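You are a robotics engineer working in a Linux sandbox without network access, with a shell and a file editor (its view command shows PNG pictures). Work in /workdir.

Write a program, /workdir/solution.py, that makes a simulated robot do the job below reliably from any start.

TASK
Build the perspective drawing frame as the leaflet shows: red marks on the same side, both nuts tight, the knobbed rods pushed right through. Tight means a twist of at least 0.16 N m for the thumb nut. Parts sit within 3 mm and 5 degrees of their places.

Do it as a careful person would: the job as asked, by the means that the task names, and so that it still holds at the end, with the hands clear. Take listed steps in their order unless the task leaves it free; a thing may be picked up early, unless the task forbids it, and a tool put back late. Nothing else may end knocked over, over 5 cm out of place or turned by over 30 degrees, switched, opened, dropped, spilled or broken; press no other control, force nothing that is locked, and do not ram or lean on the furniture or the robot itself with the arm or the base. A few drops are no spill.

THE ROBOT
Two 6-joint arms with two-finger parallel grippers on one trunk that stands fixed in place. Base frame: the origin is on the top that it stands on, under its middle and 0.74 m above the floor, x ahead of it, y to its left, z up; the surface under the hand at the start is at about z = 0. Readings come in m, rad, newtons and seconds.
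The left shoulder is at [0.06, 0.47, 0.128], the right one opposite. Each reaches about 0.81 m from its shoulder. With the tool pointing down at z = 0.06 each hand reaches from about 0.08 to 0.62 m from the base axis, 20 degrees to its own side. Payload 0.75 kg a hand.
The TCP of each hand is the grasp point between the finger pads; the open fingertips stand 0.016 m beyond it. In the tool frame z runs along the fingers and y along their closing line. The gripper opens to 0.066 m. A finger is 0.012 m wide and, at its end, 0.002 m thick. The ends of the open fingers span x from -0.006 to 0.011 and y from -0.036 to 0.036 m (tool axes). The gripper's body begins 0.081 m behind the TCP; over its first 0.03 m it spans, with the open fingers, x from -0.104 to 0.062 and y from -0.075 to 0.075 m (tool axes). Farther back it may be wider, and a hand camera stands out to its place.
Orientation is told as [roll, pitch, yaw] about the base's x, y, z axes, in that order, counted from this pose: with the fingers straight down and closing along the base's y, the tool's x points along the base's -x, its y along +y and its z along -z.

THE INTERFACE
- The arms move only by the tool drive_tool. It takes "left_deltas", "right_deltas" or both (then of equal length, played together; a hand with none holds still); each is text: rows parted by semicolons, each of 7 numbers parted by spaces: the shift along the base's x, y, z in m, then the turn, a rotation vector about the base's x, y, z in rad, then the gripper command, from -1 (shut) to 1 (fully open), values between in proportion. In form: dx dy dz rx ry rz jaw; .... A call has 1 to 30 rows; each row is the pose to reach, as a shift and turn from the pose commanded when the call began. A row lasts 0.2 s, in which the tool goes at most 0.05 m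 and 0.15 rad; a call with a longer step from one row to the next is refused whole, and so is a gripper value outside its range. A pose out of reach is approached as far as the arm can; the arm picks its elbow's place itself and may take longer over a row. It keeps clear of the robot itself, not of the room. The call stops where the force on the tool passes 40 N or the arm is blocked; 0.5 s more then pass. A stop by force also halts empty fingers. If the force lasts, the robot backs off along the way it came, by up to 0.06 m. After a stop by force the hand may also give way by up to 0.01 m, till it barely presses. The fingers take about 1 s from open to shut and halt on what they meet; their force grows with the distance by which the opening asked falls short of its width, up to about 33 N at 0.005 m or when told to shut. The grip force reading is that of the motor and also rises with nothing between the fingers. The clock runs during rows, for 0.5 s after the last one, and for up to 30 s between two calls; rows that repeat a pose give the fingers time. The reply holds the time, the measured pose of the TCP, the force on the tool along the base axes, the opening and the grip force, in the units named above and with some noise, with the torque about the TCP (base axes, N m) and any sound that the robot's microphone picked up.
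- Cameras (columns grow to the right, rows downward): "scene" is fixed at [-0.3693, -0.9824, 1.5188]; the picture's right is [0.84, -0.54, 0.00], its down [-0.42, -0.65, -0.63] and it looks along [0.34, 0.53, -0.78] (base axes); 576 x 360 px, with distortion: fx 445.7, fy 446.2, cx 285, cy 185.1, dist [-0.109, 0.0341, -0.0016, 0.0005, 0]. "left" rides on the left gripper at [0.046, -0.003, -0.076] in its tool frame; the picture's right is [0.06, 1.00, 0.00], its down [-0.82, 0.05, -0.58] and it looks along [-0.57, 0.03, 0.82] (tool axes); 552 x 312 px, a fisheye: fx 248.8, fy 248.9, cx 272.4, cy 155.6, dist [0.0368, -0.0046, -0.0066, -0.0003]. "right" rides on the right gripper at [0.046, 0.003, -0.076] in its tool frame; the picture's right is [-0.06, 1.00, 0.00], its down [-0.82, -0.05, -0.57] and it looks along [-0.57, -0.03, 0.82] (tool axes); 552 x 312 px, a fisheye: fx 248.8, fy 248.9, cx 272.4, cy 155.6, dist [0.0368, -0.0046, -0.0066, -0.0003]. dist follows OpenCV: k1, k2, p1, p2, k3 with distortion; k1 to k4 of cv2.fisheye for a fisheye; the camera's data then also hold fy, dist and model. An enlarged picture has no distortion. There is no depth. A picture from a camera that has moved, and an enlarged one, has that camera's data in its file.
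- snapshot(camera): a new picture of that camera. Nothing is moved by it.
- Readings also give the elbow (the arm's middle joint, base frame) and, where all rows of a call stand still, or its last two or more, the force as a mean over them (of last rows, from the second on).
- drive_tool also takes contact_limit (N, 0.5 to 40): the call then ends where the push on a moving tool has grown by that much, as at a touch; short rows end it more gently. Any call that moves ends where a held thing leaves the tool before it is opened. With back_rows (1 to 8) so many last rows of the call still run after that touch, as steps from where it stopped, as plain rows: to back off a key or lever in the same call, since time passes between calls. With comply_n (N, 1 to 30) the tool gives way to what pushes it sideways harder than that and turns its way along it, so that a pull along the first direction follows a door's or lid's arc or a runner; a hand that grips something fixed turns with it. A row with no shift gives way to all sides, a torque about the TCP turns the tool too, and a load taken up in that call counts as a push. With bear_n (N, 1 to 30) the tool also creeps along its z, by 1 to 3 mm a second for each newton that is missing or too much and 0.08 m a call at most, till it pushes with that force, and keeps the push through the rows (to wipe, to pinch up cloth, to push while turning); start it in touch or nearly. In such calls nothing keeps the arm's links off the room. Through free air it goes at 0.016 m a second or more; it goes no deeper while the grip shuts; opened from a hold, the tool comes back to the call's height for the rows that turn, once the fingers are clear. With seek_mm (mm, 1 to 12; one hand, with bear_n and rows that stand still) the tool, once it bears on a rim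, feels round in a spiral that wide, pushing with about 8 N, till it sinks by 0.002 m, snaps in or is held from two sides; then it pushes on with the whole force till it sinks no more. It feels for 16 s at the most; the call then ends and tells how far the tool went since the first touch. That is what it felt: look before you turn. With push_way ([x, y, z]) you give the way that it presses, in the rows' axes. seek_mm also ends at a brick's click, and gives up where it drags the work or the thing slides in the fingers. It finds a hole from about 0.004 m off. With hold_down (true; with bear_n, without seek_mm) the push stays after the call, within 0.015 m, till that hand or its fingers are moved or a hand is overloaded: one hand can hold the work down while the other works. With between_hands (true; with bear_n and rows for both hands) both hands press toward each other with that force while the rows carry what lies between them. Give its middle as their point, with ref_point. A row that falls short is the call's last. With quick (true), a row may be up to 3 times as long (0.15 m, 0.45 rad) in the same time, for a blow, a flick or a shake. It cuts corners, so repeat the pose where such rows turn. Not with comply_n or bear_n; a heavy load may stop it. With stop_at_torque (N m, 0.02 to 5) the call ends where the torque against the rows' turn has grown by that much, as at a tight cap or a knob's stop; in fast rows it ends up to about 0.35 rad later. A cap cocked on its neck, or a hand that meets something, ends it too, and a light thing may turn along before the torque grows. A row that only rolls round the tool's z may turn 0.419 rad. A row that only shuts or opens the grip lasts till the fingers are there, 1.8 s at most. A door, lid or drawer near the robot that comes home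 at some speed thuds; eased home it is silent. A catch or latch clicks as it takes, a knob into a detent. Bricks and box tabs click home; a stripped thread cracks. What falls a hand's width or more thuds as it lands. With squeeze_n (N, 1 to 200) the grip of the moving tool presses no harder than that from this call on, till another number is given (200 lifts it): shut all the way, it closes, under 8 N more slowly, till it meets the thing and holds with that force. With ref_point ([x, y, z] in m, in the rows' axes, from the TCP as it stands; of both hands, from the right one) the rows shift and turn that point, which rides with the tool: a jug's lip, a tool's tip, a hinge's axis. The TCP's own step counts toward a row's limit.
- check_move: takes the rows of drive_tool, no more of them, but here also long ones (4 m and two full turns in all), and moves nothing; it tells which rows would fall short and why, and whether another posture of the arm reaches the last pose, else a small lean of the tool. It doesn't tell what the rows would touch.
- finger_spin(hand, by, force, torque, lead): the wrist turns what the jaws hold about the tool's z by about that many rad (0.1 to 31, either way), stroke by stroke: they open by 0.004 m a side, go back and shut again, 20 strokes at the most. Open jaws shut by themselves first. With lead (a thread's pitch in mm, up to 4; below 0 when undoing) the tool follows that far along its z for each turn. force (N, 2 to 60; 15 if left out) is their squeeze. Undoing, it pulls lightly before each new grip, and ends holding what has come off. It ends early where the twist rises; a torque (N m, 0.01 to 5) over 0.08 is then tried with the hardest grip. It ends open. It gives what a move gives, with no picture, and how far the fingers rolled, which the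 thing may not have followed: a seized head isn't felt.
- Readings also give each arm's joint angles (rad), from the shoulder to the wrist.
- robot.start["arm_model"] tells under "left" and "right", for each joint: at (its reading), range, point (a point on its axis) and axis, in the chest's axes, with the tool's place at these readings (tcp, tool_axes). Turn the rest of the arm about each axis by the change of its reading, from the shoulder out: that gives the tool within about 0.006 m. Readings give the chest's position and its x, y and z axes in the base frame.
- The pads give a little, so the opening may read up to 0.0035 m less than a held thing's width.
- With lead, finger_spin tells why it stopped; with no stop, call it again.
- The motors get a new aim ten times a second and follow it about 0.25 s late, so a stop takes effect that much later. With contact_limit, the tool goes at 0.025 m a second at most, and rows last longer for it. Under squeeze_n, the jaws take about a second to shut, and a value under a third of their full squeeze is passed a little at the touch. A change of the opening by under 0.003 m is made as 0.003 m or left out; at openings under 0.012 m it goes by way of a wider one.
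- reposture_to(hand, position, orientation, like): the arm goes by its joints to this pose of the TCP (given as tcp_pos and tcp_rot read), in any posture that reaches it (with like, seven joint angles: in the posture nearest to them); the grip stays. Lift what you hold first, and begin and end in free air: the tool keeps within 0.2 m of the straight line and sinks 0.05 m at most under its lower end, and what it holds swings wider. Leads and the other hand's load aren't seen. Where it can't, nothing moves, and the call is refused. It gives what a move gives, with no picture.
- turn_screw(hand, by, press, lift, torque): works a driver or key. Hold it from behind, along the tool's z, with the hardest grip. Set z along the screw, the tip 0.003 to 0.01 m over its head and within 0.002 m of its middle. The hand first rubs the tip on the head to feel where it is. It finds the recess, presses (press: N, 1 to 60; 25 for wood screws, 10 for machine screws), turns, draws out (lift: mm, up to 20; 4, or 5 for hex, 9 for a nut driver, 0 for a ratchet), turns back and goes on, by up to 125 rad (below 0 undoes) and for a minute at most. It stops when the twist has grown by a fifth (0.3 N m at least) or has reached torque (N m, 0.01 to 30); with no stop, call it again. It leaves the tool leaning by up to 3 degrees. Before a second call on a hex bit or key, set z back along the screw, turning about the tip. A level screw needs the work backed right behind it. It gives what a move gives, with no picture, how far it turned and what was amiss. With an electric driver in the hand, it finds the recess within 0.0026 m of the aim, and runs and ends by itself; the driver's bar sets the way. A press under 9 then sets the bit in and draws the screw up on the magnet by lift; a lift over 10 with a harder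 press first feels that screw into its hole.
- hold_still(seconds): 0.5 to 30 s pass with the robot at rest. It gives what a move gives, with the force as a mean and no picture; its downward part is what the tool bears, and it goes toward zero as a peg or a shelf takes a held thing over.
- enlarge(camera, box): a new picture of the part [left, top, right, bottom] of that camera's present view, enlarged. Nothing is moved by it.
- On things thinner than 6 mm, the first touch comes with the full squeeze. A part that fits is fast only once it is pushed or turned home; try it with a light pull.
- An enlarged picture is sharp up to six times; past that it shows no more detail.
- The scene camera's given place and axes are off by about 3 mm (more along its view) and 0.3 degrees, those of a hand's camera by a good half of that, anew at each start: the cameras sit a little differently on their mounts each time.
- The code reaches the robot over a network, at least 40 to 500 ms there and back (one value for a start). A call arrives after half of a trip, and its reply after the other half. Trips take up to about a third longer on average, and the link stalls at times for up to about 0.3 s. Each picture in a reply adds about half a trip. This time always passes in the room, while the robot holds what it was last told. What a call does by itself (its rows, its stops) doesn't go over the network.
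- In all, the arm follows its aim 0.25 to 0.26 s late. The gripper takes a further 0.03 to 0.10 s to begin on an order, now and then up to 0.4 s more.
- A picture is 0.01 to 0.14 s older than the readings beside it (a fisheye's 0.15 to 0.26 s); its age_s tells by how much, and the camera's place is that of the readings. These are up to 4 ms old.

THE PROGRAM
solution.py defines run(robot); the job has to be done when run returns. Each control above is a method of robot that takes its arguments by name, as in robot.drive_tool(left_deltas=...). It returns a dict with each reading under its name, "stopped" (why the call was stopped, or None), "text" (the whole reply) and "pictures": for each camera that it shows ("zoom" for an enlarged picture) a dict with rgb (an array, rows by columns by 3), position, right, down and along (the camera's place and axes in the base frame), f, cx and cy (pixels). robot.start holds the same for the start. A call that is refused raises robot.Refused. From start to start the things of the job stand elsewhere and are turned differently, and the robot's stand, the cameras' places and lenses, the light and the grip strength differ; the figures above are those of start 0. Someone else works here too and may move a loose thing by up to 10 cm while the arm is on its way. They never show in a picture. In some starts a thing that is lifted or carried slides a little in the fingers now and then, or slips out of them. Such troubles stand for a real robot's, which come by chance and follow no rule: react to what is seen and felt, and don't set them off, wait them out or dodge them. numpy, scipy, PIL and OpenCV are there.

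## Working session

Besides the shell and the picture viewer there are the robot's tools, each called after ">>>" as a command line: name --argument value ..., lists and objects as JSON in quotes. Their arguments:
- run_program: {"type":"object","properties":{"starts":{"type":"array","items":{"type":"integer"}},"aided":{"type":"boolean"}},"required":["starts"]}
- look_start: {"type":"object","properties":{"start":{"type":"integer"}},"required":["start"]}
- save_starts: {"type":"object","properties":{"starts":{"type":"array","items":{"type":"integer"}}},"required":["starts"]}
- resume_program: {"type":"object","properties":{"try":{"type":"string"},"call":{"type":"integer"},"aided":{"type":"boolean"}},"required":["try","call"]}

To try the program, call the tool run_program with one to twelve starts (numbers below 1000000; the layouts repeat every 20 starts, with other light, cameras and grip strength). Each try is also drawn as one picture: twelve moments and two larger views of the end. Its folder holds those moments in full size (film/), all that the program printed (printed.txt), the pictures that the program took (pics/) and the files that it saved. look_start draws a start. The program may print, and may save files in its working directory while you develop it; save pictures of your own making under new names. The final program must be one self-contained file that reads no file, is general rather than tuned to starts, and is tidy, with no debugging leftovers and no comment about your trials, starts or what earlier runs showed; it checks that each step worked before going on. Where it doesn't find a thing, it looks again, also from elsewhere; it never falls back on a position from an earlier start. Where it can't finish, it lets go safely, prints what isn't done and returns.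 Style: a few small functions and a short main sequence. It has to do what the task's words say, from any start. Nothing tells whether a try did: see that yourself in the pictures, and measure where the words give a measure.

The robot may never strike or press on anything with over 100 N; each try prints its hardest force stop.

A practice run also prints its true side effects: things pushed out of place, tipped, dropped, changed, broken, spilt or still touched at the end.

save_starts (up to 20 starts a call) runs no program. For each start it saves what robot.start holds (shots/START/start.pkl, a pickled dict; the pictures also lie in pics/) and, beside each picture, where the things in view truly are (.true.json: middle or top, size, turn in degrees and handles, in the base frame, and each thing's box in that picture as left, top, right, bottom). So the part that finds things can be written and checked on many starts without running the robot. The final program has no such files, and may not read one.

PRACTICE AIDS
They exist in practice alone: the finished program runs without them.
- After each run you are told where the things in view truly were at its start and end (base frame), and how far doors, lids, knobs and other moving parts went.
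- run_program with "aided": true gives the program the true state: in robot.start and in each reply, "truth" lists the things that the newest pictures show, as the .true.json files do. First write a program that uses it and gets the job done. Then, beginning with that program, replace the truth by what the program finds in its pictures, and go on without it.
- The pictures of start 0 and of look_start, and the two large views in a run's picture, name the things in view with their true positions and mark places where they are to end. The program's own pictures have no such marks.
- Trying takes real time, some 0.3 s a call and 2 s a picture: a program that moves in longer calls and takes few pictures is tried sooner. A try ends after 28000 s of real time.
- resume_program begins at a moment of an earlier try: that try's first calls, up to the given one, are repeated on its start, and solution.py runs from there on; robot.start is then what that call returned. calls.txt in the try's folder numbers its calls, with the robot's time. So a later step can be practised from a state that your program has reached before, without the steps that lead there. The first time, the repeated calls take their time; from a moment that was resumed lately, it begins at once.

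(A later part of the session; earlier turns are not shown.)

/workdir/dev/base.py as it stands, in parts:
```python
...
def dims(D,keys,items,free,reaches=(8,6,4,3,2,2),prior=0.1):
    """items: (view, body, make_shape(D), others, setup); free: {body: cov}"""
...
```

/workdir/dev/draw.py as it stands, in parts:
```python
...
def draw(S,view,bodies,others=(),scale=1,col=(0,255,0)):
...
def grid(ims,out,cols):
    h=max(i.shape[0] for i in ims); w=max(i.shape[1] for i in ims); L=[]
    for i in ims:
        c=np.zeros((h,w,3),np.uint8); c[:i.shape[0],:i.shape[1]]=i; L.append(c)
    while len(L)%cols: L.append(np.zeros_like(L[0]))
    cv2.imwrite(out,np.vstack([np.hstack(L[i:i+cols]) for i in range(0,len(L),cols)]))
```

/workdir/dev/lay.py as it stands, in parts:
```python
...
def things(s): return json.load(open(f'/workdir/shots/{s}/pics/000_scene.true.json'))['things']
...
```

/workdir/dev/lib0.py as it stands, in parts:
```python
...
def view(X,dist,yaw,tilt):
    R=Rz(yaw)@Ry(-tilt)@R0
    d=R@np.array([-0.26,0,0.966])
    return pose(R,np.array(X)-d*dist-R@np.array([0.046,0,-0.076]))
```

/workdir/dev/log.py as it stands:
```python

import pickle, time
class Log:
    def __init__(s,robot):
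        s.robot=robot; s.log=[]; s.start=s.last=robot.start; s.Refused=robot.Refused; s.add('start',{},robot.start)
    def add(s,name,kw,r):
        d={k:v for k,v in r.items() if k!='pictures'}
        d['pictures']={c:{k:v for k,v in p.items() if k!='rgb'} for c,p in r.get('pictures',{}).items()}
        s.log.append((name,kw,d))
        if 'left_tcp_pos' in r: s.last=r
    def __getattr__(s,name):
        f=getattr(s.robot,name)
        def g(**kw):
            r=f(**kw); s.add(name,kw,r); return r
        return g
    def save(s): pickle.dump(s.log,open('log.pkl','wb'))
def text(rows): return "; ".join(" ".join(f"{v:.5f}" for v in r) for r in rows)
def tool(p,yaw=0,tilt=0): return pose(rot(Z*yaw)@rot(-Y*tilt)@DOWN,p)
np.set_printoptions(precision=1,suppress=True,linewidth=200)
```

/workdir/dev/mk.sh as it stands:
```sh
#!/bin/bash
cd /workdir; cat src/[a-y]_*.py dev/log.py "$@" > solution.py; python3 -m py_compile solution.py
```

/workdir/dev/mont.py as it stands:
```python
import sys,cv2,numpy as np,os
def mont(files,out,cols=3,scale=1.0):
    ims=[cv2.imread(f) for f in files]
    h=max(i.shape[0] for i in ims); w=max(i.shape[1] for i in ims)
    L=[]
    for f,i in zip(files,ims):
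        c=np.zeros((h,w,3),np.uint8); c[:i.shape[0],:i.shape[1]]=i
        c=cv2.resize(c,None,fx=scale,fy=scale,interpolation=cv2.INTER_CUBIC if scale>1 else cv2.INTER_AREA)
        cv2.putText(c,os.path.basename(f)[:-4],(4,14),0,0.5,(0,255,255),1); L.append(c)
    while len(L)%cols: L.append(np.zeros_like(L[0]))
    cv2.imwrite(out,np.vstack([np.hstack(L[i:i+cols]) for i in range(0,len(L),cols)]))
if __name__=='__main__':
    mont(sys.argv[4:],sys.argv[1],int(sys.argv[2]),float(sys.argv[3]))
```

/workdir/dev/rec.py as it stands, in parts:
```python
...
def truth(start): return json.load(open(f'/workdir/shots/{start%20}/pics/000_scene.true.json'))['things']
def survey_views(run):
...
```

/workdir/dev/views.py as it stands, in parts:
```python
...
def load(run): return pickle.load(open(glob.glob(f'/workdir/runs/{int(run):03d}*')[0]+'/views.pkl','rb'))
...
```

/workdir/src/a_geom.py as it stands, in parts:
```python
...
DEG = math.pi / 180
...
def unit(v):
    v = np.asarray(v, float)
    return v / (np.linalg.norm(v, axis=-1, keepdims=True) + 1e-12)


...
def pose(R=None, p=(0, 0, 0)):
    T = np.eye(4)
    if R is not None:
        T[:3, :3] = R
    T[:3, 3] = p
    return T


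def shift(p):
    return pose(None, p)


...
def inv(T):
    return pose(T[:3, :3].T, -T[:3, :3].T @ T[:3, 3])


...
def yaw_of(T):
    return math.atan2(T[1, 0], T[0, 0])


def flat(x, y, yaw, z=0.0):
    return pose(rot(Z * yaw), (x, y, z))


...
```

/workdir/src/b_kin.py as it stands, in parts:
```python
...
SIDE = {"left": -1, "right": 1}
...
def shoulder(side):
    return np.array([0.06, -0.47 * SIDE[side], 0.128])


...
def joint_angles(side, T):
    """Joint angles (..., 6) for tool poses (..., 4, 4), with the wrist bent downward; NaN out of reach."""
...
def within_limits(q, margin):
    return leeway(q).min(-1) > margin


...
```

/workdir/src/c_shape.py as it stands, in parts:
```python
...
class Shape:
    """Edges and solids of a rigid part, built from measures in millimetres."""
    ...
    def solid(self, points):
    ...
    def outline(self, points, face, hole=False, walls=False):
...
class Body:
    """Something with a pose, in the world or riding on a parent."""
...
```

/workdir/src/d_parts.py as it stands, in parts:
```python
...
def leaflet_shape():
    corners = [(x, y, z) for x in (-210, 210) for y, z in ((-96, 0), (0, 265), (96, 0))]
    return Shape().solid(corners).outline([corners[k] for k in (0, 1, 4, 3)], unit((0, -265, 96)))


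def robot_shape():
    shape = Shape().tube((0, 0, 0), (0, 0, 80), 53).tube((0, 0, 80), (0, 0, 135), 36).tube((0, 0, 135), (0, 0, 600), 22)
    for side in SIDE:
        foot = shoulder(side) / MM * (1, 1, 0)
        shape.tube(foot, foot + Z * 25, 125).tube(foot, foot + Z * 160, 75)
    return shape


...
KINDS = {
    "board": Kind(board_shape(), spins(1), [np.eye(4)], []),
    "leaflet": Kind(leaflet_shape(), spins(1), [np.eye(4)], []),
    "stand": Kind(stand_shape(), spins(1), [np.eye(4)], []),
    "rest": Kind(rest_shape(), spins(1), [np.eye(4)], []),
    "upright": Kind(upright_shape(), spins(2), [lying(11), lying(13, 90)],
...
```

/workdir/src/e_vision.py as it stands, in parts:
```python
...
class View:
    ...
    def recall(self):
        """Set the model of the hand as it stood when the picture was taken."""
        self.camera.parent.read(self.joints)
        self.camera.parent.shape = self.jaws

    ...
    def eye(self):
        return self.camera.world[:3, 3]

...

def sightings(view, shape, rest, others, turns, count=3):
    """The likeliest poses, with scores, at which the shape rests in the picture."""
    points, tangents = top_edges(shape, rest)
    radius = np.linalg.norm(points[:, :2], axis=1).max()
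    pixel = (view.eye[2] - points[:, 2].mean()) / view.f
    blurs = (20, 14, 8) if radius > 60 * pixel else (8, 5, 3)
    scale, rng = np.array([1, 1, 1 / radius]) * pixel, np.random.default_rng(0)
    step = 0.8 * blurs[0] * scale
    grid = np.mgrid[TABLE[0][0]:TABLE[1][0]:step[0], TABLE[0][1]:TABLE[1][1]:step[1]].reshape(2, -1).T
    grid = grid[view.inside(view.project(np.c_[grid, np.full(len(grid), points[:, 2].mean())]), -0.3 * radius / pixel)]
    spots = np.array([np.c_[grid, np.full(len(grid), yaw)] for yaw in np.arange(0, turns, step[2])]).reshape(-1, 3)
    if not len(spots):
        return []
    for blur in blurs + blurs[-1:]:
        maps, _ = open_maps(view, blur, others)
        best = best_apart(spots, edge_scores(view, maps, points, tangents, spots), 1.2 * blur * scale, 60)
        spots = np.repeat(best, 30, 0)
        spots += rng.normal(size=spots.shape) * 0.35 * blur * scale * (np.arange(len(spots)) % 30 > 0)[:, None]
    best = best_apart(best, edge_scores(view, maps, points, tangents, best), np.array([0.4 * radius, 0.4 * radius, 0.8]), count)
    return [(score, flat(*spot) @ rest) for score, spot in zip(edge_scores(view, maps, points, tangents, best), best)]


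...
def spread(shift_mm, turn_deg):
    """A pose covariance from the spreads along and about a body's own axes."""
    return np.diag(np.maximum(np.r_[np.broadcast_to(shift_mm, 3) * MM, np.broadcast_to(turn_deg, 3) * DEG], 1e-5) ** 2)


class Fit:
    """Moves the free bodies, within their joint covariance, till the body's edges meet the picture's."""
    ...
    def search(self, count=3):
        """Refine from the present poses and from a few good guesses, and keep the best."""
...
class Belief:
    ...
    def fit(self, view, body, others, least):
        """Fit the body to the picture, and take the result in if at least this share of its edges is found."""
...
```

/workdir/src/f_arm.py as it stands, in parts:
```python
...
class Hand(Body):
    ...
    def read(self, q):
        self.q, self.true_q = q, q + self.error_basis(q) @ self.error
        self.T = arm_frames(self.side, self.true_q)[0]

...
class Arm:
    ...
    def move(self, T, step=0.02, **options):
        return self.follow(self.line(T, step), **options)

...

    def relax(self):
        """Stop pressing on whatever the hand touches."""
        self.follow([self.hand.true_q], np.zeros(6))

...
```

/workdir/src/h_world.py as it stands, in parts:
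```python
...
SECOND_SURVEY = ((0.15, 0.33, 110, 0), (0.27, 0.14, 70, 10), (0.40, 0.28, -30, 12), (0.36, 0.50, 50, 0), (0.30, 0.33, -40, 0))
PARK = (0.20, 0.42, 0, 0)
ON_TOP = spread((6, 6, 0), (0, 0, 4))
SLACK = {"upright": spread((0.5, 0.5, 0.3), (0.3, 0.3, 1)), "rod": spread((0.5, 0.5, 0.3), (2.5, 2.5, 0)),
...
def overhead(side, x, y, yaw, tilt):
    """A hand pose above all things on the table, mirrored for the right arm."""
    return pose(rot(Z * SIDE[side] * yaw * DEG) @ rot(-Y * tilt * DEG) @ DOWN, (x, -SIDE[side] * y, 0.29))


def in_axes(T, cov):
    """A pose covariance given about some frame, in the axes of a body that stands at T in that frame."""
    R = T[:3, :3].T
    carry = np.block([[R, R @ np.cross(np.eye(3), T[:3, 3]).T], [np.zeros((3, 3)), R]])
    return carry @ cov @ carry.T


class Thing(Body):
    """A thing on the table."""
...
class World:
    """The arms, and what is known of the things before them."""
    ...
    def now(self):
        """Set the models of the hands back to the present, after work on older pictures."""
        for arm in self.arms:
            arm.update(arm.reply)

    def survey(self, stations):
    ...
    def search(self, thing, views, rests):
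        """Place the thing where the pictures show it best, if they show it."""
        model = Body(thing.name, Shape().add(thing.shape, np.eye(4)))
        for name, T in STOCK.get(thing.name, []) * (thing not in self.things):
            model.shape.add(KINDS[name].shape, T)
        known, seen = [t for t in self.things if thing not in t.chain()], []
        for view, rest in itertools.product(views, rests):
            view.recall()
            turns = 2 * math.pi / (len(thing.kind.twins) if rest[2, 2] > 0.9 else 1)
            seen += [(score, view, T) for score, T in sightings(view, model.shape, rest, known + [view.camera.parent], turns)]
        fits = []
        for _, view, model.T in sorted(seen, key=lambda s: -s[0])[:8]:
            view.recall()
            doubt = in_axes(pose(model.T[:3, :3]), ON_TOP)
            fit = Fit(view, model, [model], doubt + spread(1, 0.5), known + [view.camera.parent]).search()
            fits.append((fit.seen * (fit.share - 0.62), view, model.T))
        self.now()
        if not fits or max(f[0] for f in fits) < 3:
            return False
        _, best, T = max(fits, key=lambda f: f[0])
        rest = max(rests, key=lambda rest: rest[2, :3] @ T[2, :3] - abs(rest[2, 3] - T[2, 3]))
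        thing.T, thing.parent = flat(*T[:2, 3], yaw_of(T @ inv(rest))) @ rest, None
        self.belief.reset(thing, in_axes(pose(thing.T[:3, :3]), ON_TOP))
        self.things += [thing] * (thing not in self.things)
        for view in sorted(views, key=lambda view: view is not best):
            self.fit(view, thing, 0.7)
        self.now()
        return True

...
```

View /workdir/v/a.png

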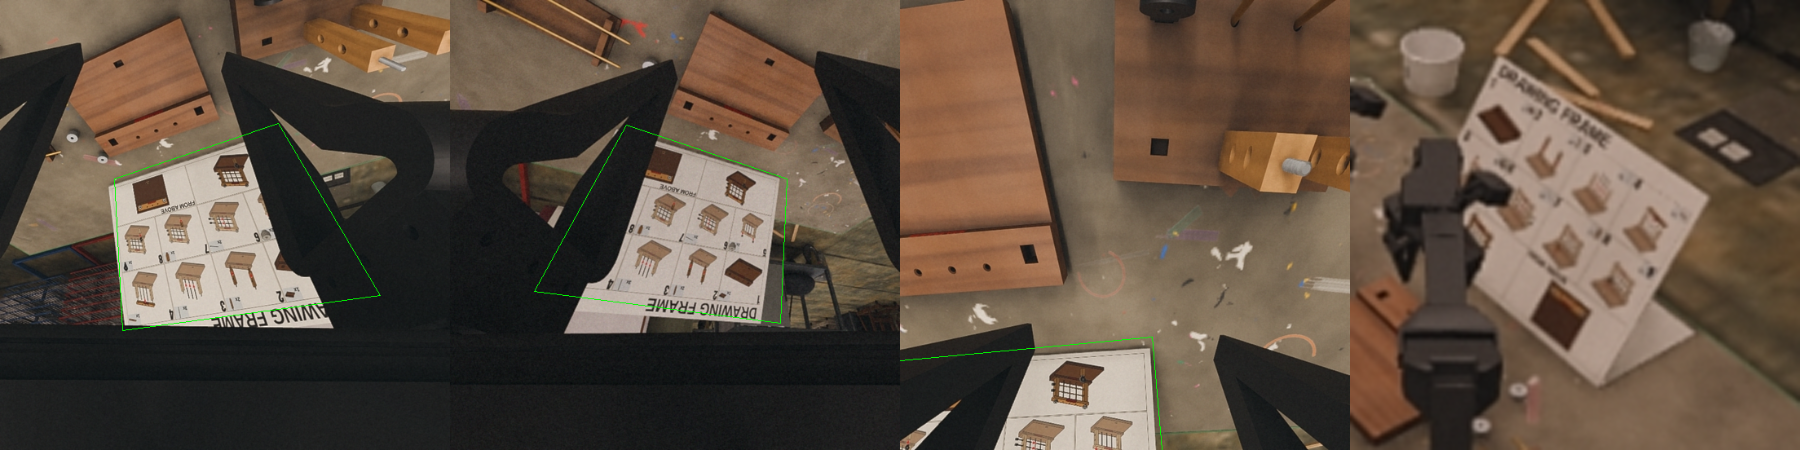

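```bash
cd /workdir && cat > /tmp/lf.py <<'E'
import sys; sys.path.insert(0,'/workdir/dev')
from rec import *
def mk(D):
    w,f,t,h=D['w'],D['f'],D['t'],D['h']
    c=[(x,y,z) for x in (-w,w) for y,z in ((f,0),(t,h),(96,0))]
    return Shape().solid(c).outline([c[k] for k in (0,1,4,3)],unit((0,-h,t-f)))
for run,s in (('013_start5',5),('013_start10',10)):
    B,arms,views=survey_views(run)
    W=World.__new__(World); W.belief=B; W.arms=list(arms.values()); W.things=[]; W.trunk=Body('r',robot_shape())
    views=views[:12]
    for v in views: W.fit(v,v.arm.hand,0.7)
    for n in ('board','stand','rest','rail'):
        t=Thing(n); print(n,W.search(t,views,t.kind.rests),end=' ')
    t=[x for x in truth(s) if x['name']=='leaflet'][0]
    bt=[x for x in truth(s) if 'board' in x['name']][0]
    D=dict(w=210,f=-96,t=-5,h=265)
    b=Body('l',mk(D),W.things[0].T@inv(flat(*bt['centre'][:2],bt['yaw']*DEG))@flat(*t['centre'][:2],t['yaw']*DEG))
    items=[(v,b,mk,W.things+[v.arm.hand],v.recall) for v in views]
    dims(D,list(D),items,{b:spread((3,1,0),(0,0,2))},reaches=(20,14,10,8,6,4,3,2,2))
    ims=[]
    for k in (2,8,3,9):
        v=views[k]; v.recall(); ims.append(cv2.resize(draw(S,v,[b],[v.arm.hand],1.3),(450,450)))
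    grid(ims,f'/workdir/v/a{s}.png',4)
E
OMP_NUM_THREADS=1 python3 /tmp/lf.py && python3 dev/mont.py v/a.png 1 1 v/a5.png v/a10.png
```

```text
board True stand True rest True rail True {'w': (209.85, 0.16), 'f': (-95.39, 0.93), 't': (43.3, 1.27), 'h': (257.68, 0.26)} share [0.76 0.8  1.  ]
board True stand True rest True rail True {'w': (210.43, 0.15), 'f': (-95.22, 0.93), 't': (47.05, 1.17), 'h': (264.21, 0.25)} share [0.33 0.51 0.78]
```

View /workdir/v/a.png

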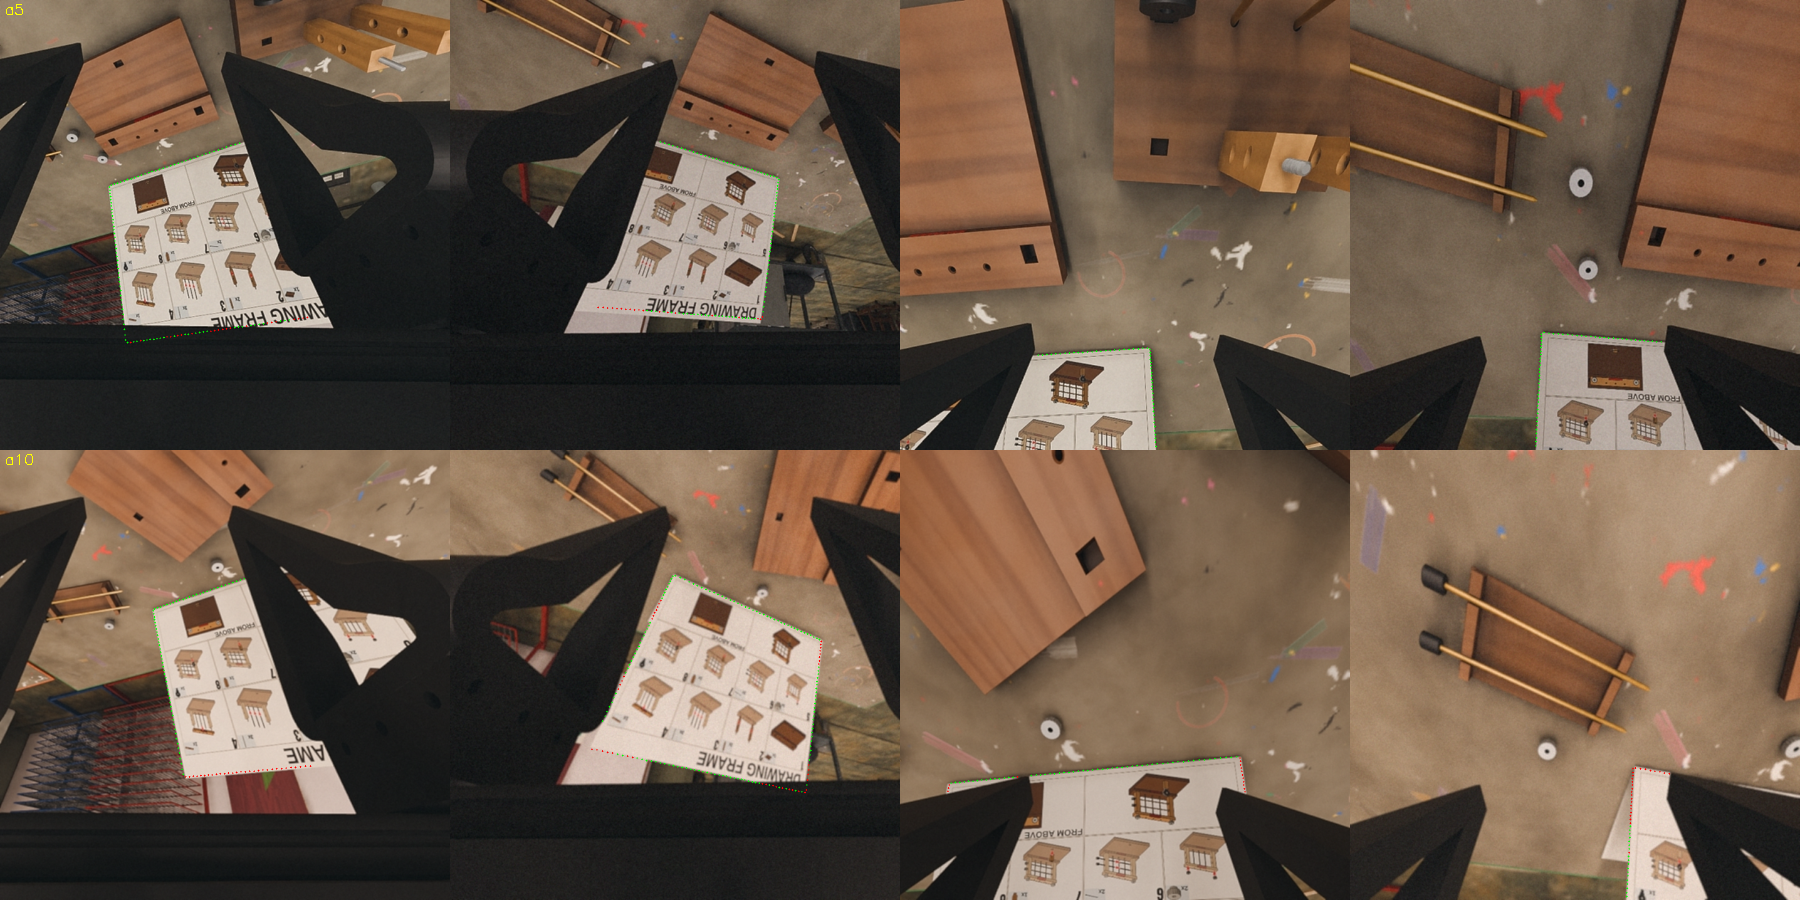

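```bash
cd /workdir && python3 - <<'E'
import re
p='src/d_parts.py'; s=open(p).read()
s=s.replace("((-96, 0), (0, 265), (96, 0))]","((-96, 0), (46, 265), (96, 0))]").replace("unit((0, -265, 96))","unit((0, -265, 142))")
open(p,'w').write(s)
p='src/h_world.py'; s=open(p).read()
s=s.replace("""        for arm in self.arms:
            arm.move(shift(Z * max(0.29 - arm.hand.T[2, 3], 0)) @ arm.hand.T)
""","""        for arm in self.arms:
            arm.rise(HIGH)
""").replace("(x, -SIDE[side] * y, 0.29))","(x, -SIDE[side] * y, HIGH))").replace("PARK = (0.20, 0.42, 0, 0)","PARK, HIGH = (0.20, 0.42, 0, 0), 0.29")
open(p,'w').write(s)
p='src/f_arm.py'; s=open(p).read()
s=s.replace("""    def relax(self):""","""    def rise(self, height):
        \"\"\"Go up to this height, drawing in toward the shoulder as far as the reach asks.\"\"\"
        up = shift(Z * max(height - self.hand.T[2, 3], 0)) @ self.hand.T
        inward = (shoulder(self.side) - up[:3, 3]) * (1, 1, 0)
        poses = [shift(inward * share) @ up for share in np.arange(0, 0.5, 0.05)]
        self.move(next((T for T in poses if within_limits(joint_angles(self.side, T), 0.1)), self.hand.T))

    def relax(self):""")
open(p,'w').write(s)
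E
cat > /tmp/lf2.py <<'E'
import sys; sys.path.insert(0,'/workdir/dev')
from rec import *
for run,s in (('013_start5',5),('013_start10',10)):
    B,arms,views=survey_views(run)
    W=World.__new__(World); W.belief=B; W.arms=list(arms.values()); W.things=[]; W.trunk=Body('r',robot_shape())
    views=views[:12]
    for v in views: W.fit(v,v.arm.hand,0.7)
    for n in ('board','stand','rest','rail','leaflet'):
        t=Thing(n); t0=time.time(); print(n,W.search(t,views,t.kind.rests),t.T[:2,3]*1e3,round(yaw_of(t.T)/DEG),round(time.time()-t0,1))
E
OMP_NUM_THREADS=1 python3 /tmp/lf2.py; python3 - <<'E'
import pickle,numpy as np
for s in range(20):
    d=pickle.load(open(f'/workdir/shots/{s}/start.pkl','rb')); print(s,np.round(d['left_tcp_pos'],2),np.round(d['right_tcp_pos'],2),np.round(d['left_tcp_rot'],2))
E
```

```text
board True [343.55   6.96] -90 4.8
stand True [306.5  301.06] -97 2.6
rest True [ 353.28 -318.62] -97 2.1
rail True [ 172.62 -269.62] -74 1.8
leaflet False [0. 0.] 0 5.9
board True [256.2   71.12] 21 4.4
stand True [226.71 345.68] -120 3.0
rest True [ 410.13 -240.08] -105 2.3
rail True [ 161.45 -240.05] 49 2.0
leaflet True [616.95  94.54] -92 6.8
0 [0.33 0.11 0.22] [ 0.36 -0.21  0.22] [ 0.02  0.01 -0.01]
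1 [0.36 0.21 0.22] [ 0.32 -0.14  0.22] [ 0.01  0.02 -0.  ]
2 [0.33 0.12 0.22] [ 0.35 -0.23  0.22] [ 0.02  0.01 -0.01]
3 [0.37 0.19 0.22] [ 0.34 -0.09  0.24] [ 0.02  0.02 -0.  ]
4 [0.29 0.2  0.29] [ 0.33 -0.12  0.22] [ 0.01  0.01 -0.  ]
5 [0.32 0.15 0.22] [ 0.34 -0.09  0.22] [ 0.02  0.01 -0.  ]
6 [0.34 0.1  0.22] [ 0.35 -0.23  0.25] [ 0.02  0.01 -0.01]
7 [0.31 0.28 0.34] [ 0.29 -0.02  0.24] [ 0.01  0.02 -0.  ]
8 [0.35 0.06 0.22] [ 0.4  -0.28  0.22] [ 0.02  0.01 -0.01]
9 [0.32 0.16 0.24] [ 0.34 -0.06  0.22] [ 0.02  0.01 -0.  ]
10 [0.34 0.25 0.26] [ 0.4  -0.47  0.26] [ 0.01  0.02 -0.  ]
11 [0.36 0.21 0.22] [ 0.34 -0.08  0.22] [ 0.01  0.02 -0.  ]
12 [0.33 0.13 0.26] [ 0.3  -0.18  0.29] [ 0.02  0.01 -0.  ]
13 [0.34 0.24 0.22] [ 0.28 -0.08  0.25] [ 0.01  0.02 -0.  ]
14 [0.34 0.24 0.22] [ 0.35 -0.05  0.22] [ 0.01  0.02 -0.  ]
15 [0.3  0.18 0.29] [ 0.28 -0.04  0.25] [ 0.01  0.01 -0.  ]
16 [0.36 0.22 0.22] [ 0.34 -0.09  0.22] [ 0.01  0.02 -0.  ]
17 [0.29 0.02 0.22] [ 0.39 -0.38  0.27] [ 0.02  0.01 -0.01]
18 [0.32 0.15 0.26] [ 0.31 -0.16  0.22] [ 0.02  0.01 -0.  ]
19 [0.31 0.17 0.24] [ 0.32 -0.15  0.22] [ 0.02  0.01 -0.  ]
```

```bash
cd /workdir && cat > /tmp/lf2.py <<'E'
import sys; sys.path.insert(0,'/workdir/dev')
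from rec import *
for run,s in (('013_start5',5),('013_start10',10)):
    B,arms,views=survey_views(run)
    W=World.__new__(World); W.belief=B; W.arms=list(arms.values()); W.things=[]; W.trunk=Body('r',robot_shape())
    views=views[:12]
    for v in views: W.fit(v,v.arm.hand,0.7)
    for n in ('board','stand','rest','rail'):
        t=Thing(n); W.search(t,views,t.kind.rests)
    sh=KINDS['leaflet'].shape
    for k,v in enumerate(views):
        v.recall(); o=W.things+[v.camera.parent]
        for sc,T in sightings(v,sh,np.eye(4),o,2*math.pi,2):
            m=Body('l',sh,T); f=Fit(v,m,[m],in_axes(pose(T[:3,:3]),ON_TOP)+spread(1,0.5),o).search()
            if sc>0.25: print(k,round(sc,2),T[:2,3]*1e3,round(yaw_of(T)/DEG),round(f.share,2),round(f.seen))
E
OMP_NUM_THREADS=1 python3 /tmp/lf2.py
```

```text
0 0.29 [ 46.69 318.81] -90 0.35 43
0 0.28 [ 49.24 196.41] -89 0.0 23
1 0.3 [ 170.02 -113.39] -64 0.0 0
1 0.28 [387.37 124.55] 157 0.0 0
2 0.52 [639.47 -68.24] 95 0.0 0
2 0.5 [708.45   0.8 ] 46 0.0 0
3 0.39 [473.14  10.48] 92 0.0 0
3 0.36 [522.78  95.84] 125 0.0 0
4 0.33 [467.31 205.1 ] 92 0.0 0
4 0.33 [666.18 430.01] 89 0.0 0
5 0.38 [248.78 534.88] -180 0.26 19
5 0.35 [ 36.13 528.32] -178 0.0 0
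6 0.31 [  50.04 -291.44] -89 0.37 32
6 0.29 [  52.01 -186.54] -89 0.1 21
7 0.3 [338.12  18.86] 60 0.0 0
7 0.29 [371.61 -70.12] 158 0.0 0
8 0.63 [658.79 111.95] -88 0.58 166
8 0.57 [762.54 323.98] 86 0.0 0
9 0.4 [462.39  14.11] 92 0.0 0
9 0.38 [ 474.5  -146.17] 98 0.0 0
10 0.32 [ 680.73 -391.2 ] 92 0.0 0
11 0.34 [ 441.01 -587.98] -8 0.0 0
11 0.32 [ 447.21 -559.42] 0 0.0 0
0 0.28 [ 54.31 302.38] -92 0.32 80
0 0.28 [ 54.6  206.48] -90 0.69 68
1 0.27 [407.06 101.8 ] 19 0.0 0
1 0.27 [ 168.55 -114.15] -64 0.0 0
2 0.6 [ 784.   -401.99] 47 0.0 0
2 0.57 [ 682.46 -318.99] 91 0.0 0
3 0.4 [425.76  42.4 ] 89 0.0 0
3 0.37 [434.71 221.21] 87 0.0 0
4 0.33 [620.02  96.46] -91 0.96 71
4 0.31 [567.08 486.97] 56 0.0 0
5 0.34 [386.7  572.51] 55 0.0 0
5 0.28 [385.49 335.31] 125 0.0 0
6 0.31 [  47.6  -341.32] -88 0.25 12
6 0.29 [  44.77 -160.42] -90 0.17 12
7 0.29 [183.13 109.41] -120 0.0 0
7 0.27 [355.25  71.88] 81 0.0 0
8 0.72 [616.57  94.48] -91 0.83 172
9 0.33 [421.72 -12.93] 89 0.0 0
9 0.29 [619.19  95.35] -94 1.0 43
10 0.48 [ 549.76 -484.65] 3 0.0 0
10 0.46 [ 540.23 -482.99] 4 0.0 0
11 0.42 [ 275.88 -486.51] 3 0.66 106
11 0.42 [ 252.08 -491.42] 1 0.62 106
```

```bash
cd /workdir && python3 - <<'E'
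p='src/d_parts.py'; s=open(p).read()
s=s.replace("""    corners = [(x, y, z) for x in (-210, 210) for y, z in ((-96, 0), (46, 265), (96, 0))]
    return Shape().solid(corners).outline([corners[k] for k in (0, 1, 4, 3)], unit((0, -265, 142)))""","""    corners = [(x, y, z) for x in (-210, 210) for y, z in ((-96, 0), (46, 265), (96, 0))]
    return Shape().solid(corners).outline([corners[k] for k in (0, 1, 4, 3)], unit((0, -265, 142)), hole=-1)""")
open(p,'w').write(s)
p='src/e_vision.py'; s=open(p).read()
s=s.replace("def sightings(view, shape, rest, others, turns, count=3):","def sightings(view, shape, rest, others, yaws, count=3):").replace("np.arange(0, turns, step[2])","np.arange(*yaws, step[2])")
open(p,'w').write(s)
p='src/h_world.py'; s=open(p).read()
s=s.replace("""            turns = 2 * math.pi / (len(thing.kind.twins) if rest[2, 2] > 0.9 else 1)
            seen += [(score, view, T) for score, T in sightings(view, model.shape, rest, known + [view.camera.parent], turns)]""","""            yaws = (0, 2 * math.pi / (len(thing.kind.twins) if rest[2, 2] > 0.9 else 1))
            yaws = FACING_THE_ROBOT if thing.name == "leaflet" else yaws
            seen += [(score, view, T) for score, T in sightings(view, model.shape, rest, known + [view.camera.parent], yaws)]""")
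s=s.replace("ON_TOP = ","FACING_THE_ROBOT = (-120 * DEG, -60 * DEG)\nON_TOP = ")
open(p,'w').write(s)
E
sed -i 's/np.eye(4),o,2\*math.pi,2/np.eye(4),o,FACING_THE_ROBOT,2/' /tmp/lf2.py; OMP_NUM_THREADS=1 python3 /tmp/lf2.py
```

```text
0 0.29 [ 46.72 318.58] -90 0.36 84
0 0.28 [ 47.9  197.41] -90 0.14 44
1 0.3 [ 171.26 -113.11] -63 0.0 0
2 0.48 [548.63 -87.  ] -124 0.46 310
2 0.46 [787.32 -82.92] -73 0.39 296
3 0.29 [666.12  16.68] -88 1.0 106
3 0.26 [654.36 241.35] -87 0.41 158
6 0.31 [  51.28 -291.06] -89 0.28 64
6 0.29 [  50.18 -155.8 ] -88 0.14 42
7 0.29 [159.55 116.37] -119 0.0 0
8 0.63 [655.13 113.55] -87 0.58 332
8 0.56 [663.04 224.57] -92 0.63 296
9 0.32 [657.23  17.38] -88 1.0 116
9 0.27 [ 719.56 -360.85] -63 0.14 128
11 0.27 [ 407.49 -541.39] -75 0.21 104
0 0.28 [ 54.   207.15] -90 0.68 136
0 0.28 [ 55.41 323.41] -92 0.31 166
1 0.28 [ 173.58 -115.03] -63 0.0 0
2 0.56 [ 597.34 -114.13] -101 0.53 292
2 0.48 [ 608.91 -325.36] -91 0.3 291
3 0.36 [620.3   94.75] -92 0.96 142
3 0.31 [616.31  -8.24] -92 0.73 178
4 0.32 [620.2   94.63] -91 1.0 142
4 0.28 [691.04 140.01] -72 0.51 134
6 0.31 [  45.   -340.89] -90 0.33 24
6 0.3 [  49.29 -142.86] -92 0.08 26
7 0.29 [183.42 109.99] -120 0.0 0
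8 0.73 [617.69  96.61] -91 0.81 344
9 0.3 [615.67  95.3 ] -92 1.0 86
9 0.25 [ 754.81 -458.56] -62 0.07 56
11 0.29 [  84.29 -340.77] -57 0.64 204
11 0.27 [ 207.85 -335.73] -61 0.54 188
```

```bash
cd /workdir && python3 - <<'E'
p='src/h_world.py'; s=open(p).read()
s=s.replace("""        fits = []
        for _, view, model.T in sorted(seen, key=lambda s: -s[0])[:8]:
""","""        seen.sort(key=lambda s: -s[0])
        fits = []
        for _, view, model.T in [s for k, s in enumerate(seen) if k < 6 or all(s[1] is not b[1] for b in seen[:k])][:16]:
""")
open(p,'w').write(s)
E
dev/mk.sh dev/trace.py
```

```text
(no output)
```

>>> run_program --starts '[5,11,10]' --aided true

```text
start 5: the program ran to its end; ended at 283 s after 119 calls; force stops 0; side effects: none; picture: runs/014_start5/film.png
truly, at the start (base frame, m): weighted base board middle [0.342, 0.003, 0.019], turned -91.0 degrees; drilled upright middle [0.354, 0.362, 0.09], turned -98.0 degrees; drilled upright middle [0.345, 0.297, 0.09], turned -98.0 degrees; plain grid rod middle [0.283, 0.375, 0.085], turned -98.0 degrees; plain grid rod middle [0.277, 0.33, 0.085], turned -98.0 degrees; plain grid rod middle [0.271, 0.286, 0.085], turned -98.0 degrees; sight post middle [0.212, 0.254, 0.031], turned 94.0 degrees; peep sight middle [0.266, 0.238, 0.043], turned -98.0 degrees; knobbed grid rod middle [0.325, -0.323, 0.02], turned 171.0 degrees; knobbed grid rod middle [0.374, -0.33, 0.02], turned 171.0 degrees; head rail middle [0.169, -0.274, 0.008], turned -75.0 degrees; thumb nut middle [0.372, -0.174, 0.009], turned 70.0 degrees; thumb nut middle [0.456, -0.153, 0.009], turned 141.0 degrees; drilled stand middle [0.31, 0.297, 0.015], turned -98.0 degrees; notched rest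 middle [0.35, -0.323, 0.012], turned -98.0 degrees; leaflet middle [0.656, 0.005, 0.133], turned -90.0 degrees
truly, at the end (base frame, m): weighted base board middle [0.226, 0.011, 0.019], turned -95.0 degrees; drilled upright middle [0.245, -0.188, 0.027], turned -18.0 degrees; drilled upright middle [0.344, 0.298, 0.09], turned -98.0 degrees; plain grid rod middle [0.282, 0.375, 0.085], turned -98.0 degrees; plain grid rod middle [0.276, 0.33, 0.085], turned -98.0 degrees; plain grid rod middle [0.27, 0.285, 0.085], turned -98.0 degrees; sight post middle [0.212, 0.254, 0.031], turned 94.0 degrees; peep sight middle [0.266, 0.238, 0.043], turned -98.0 degrees; knobbed grid rod middle [0.325, -0.323, 0.02], turned 171.0 degrees; knobbed grid rod middle [0.374, -0.33, 0.02], turned 171.0 degrees; head rail middle [0.169, -0.274, 0.008], turned -75.0 degrees; thumb nut middle [0.372, -0.174, 0.009], turned 70.0 degrees; drilled stand middle [0.309, 0.297, 0.015], turned -98.0 degrees; notched rest middle [0.35, -0.323, 0.012], turned -98.0 degrees
Not done: the upright does not go into its seat

start 11: the program ran to its end; ended at 397 s after 208 calls; force stops 0; side effects: none; picture: runs/014_start11/film.png
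truly, at the start (base frame, m): weighted base board middle [0.238, 0.032, 0.019], turned -104.0 degrees; drilled upright middle [0.316, 0.365, 0.09], turned -89.0 degrees; drilled upright middle [0.318, 0.3, 0.09], turned -89.0 degrees; plain grid rod middle [0.244, 0.366, 0.085], turned -89.0 degrees; plain grid rod middle [0.245, 0.321, 0.085], turned -89.0 degrees; plain grid rod middle [0.246, 0.276, 0.085], turned -89.0 degrees; sight post middle [0.245, 0.43, 0.031], turned 161.0 degrees; peep sight middle [0.249, 0.228, 0.043], turned -89.0 degrees; knobbed grid rod middle [0.339, -0.29, 0.02], turned -179.0 degrees; knobbed grid rod middle [0.389, -0.289, 0.02], turned -179.0 degrees; head rail middle [0.189, -0.325, 0.008], turned 104.0 degrees; thumb nut middle [0.418, -0.053, 0.009], turned 118.0 degrees; thumb nut middle [0.469, -0.167, 0.009], turned -167.0 degrees; drilled stand middle [0.283, 0.294, 0.015], turned -89.0 degrees; leaflet middle [0.56, 0.119, 0.133], turned -91.0 degrees; notched rest middle [0.364, -0.286, 0.012], turned -88.0 degrees
truly, at the end (base frame, m): weighted base board middle [0.217, 0.039, 0.019], turned -94.0 degrees; drilled upright middle [0.275, -0.058, 0.097], turned -95.0 degrees; drilled upright middle [0.286, 0.124, 0.098], turned -94.0 degrees; plain grid rod middle [0.286, -0.007, 0.092], turned 129.0 degrees; plain grid rod middle [0.295, 0.029, 0.092], turned -95.0 degrees; plain grid rod middle [0.297, 0.07, 0.092], turned -97.0 degrees; sight post middle [0.245, 0.43, 0.031], turned 161.0 degrees; peep sight middle [0.249, 0.228, 0.043], turned -88.0 degrees; knobbed grid rod middle [0.339, -0.29, 0.02], turned -179.0 degrees; knobbed grid rod middle [0.389, -0.289, 0.02], turned -179.0 degrees; head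 rail middle [0.283, 0.031, 0.176], turned -93.0 degrees; thumb nut middle [0.418, -0.053, 0.009], turned 118.0 degrees; thumb nut middle [0.469, -0.167, 0.009], turned -167.0 degrees; drilled stand middle [0.282, 0.294, 0.015], turned -88.0 degrees; leaflet middle [0.56, 0.119, 0.133], turned -91.0 degrees; notched rest middle [0.364, -0.286, 0.012], turned -88.0 degrees
Not done: a pose is out of the right arm's reach
Traceback (most recent call last):
  File "solution.py", line 1762, in run
    try: _run(L)
         ~~~~^^^
  File "solution.py", line 1681, in run
    arm.move(arm.hand.T @ shift(-Z * 0.03))
    ~~~~~~~~^^^^^^^^^^^^^^^^^^^^^^^^^^^^^^^
  File "solution.py", line 926, in move
    return self.follow(self.line(T, step), **options)
                       ~~~~~~~~~^^^^^^^^^
  File "solution.py", line 923, in line
    return [self.joints_for(moved(self.hand.T, d * s)) for s in shares]
            ~~~~~~~~~~~~~~~^^^^^^^^^^^^^^^^^^^^^^^^^^^
  File "solution.py", line 875, in joints_for
    raise Trouble(f"a pose is out of the {self.side} arm's reach")
<run_path>.Trouble: a pose is out of the right arm's reach

start 10: the program ran to its end; ended at 1285 s after 410 calls; force stops 2, the hardest at 40 N; side effects: none; picture: runs/014_start10/film.png
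truly, at the start (base frame, m): weighted base board middle [0.252, 0.072, 0.019], turned 21.0 degrees; drilled upright middle [0.288, 0.39, 0.09], turned -120.0 degrees; drilled upright middle [0.255, 0.334, 0.09], turned -120.0 degrees; plain grid rod middle [0.231, 0.425, 0.085], turned -122.0 degrees; plain grid rod middle [0.205, 0.39, 0.085], turned -120.0 degrees; plain grid rod middle [0.182, 0.351, 0.085], turned -120.0 degrees; sight post middle [0.383, 0.476, 0.031], turned -2.0 degrees; peep sight middle [0.16, 0.308, 0.043], turned -120.0 degrees; knobbed grid rod middle [0.384, -0.234, 0.02], turned 165.0 degrees; knobbed grid rod middle [0.432, -0.247, 0.02], turned 165.0 degrees; head rail middle [0.163, -0.239, 0.008], turned 49.0 degrees; thumb nut middle [0.451, 0.078, 0.009], turned 93.0 degrees; thumb nut middle [0.504, -0.227, 0.009], turned -98.0 degrees; drilled stand middle [0.223, 0.347, 0.015], turned -120.0 degrees; notched rest middle [0.409, -0.238, 0.012], turned -105.0 degrees; leaflet middle [0.615, 0.1, 0.133], turned -91.0 degrees
truly, at the end (base frame, m): weighted base board middle [0.216, 0.038, 0.019], turned -86.0 degrees; drilled upright middle [0.287, -0.049, 0.097], turned -86.0 degrees; drilled upright middle [0.276, 0.133, 0.097], turned -86.0 degrees; plain grid rod middle [0.294, 0.003, 0.092], turned -87.0 degrees; plain grid rod middle [0.291, 0.043, 0.092], turned -87.0 degrees; plain grid rod middle [0.288, 0.083, 0.092], turned -56.0 degrees; sight post middle [0.383, 0.476, 0.031], turned -2.0 degrees; peep sight middle [0.159, 0.308, 0.043], turned -120.0 degrees; knobbed grid rod middle [0.384, -0.234, 0.02], turned 166.0 degrees; knobbed grid rod middle [0.303, -0.204, 0.006], turned -22.0 degrees; head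 rail middle [0.285, 0.042, 0.165], turned -87.0 degrees; thumb nut middle [0.276, 0.133, 0.187], turned 22.0 degrees; thumb nut middle [0.287, -0.049, 0.184], turned -119.0 degrees; drilled stand middle [0.222, 0.347, 0.015], turned -120.0 degrees; notched rest middle [0.409, -0.238, 0.012], turned -105.0 degrees
Not done: the knobbed rod does not go into its seat
```

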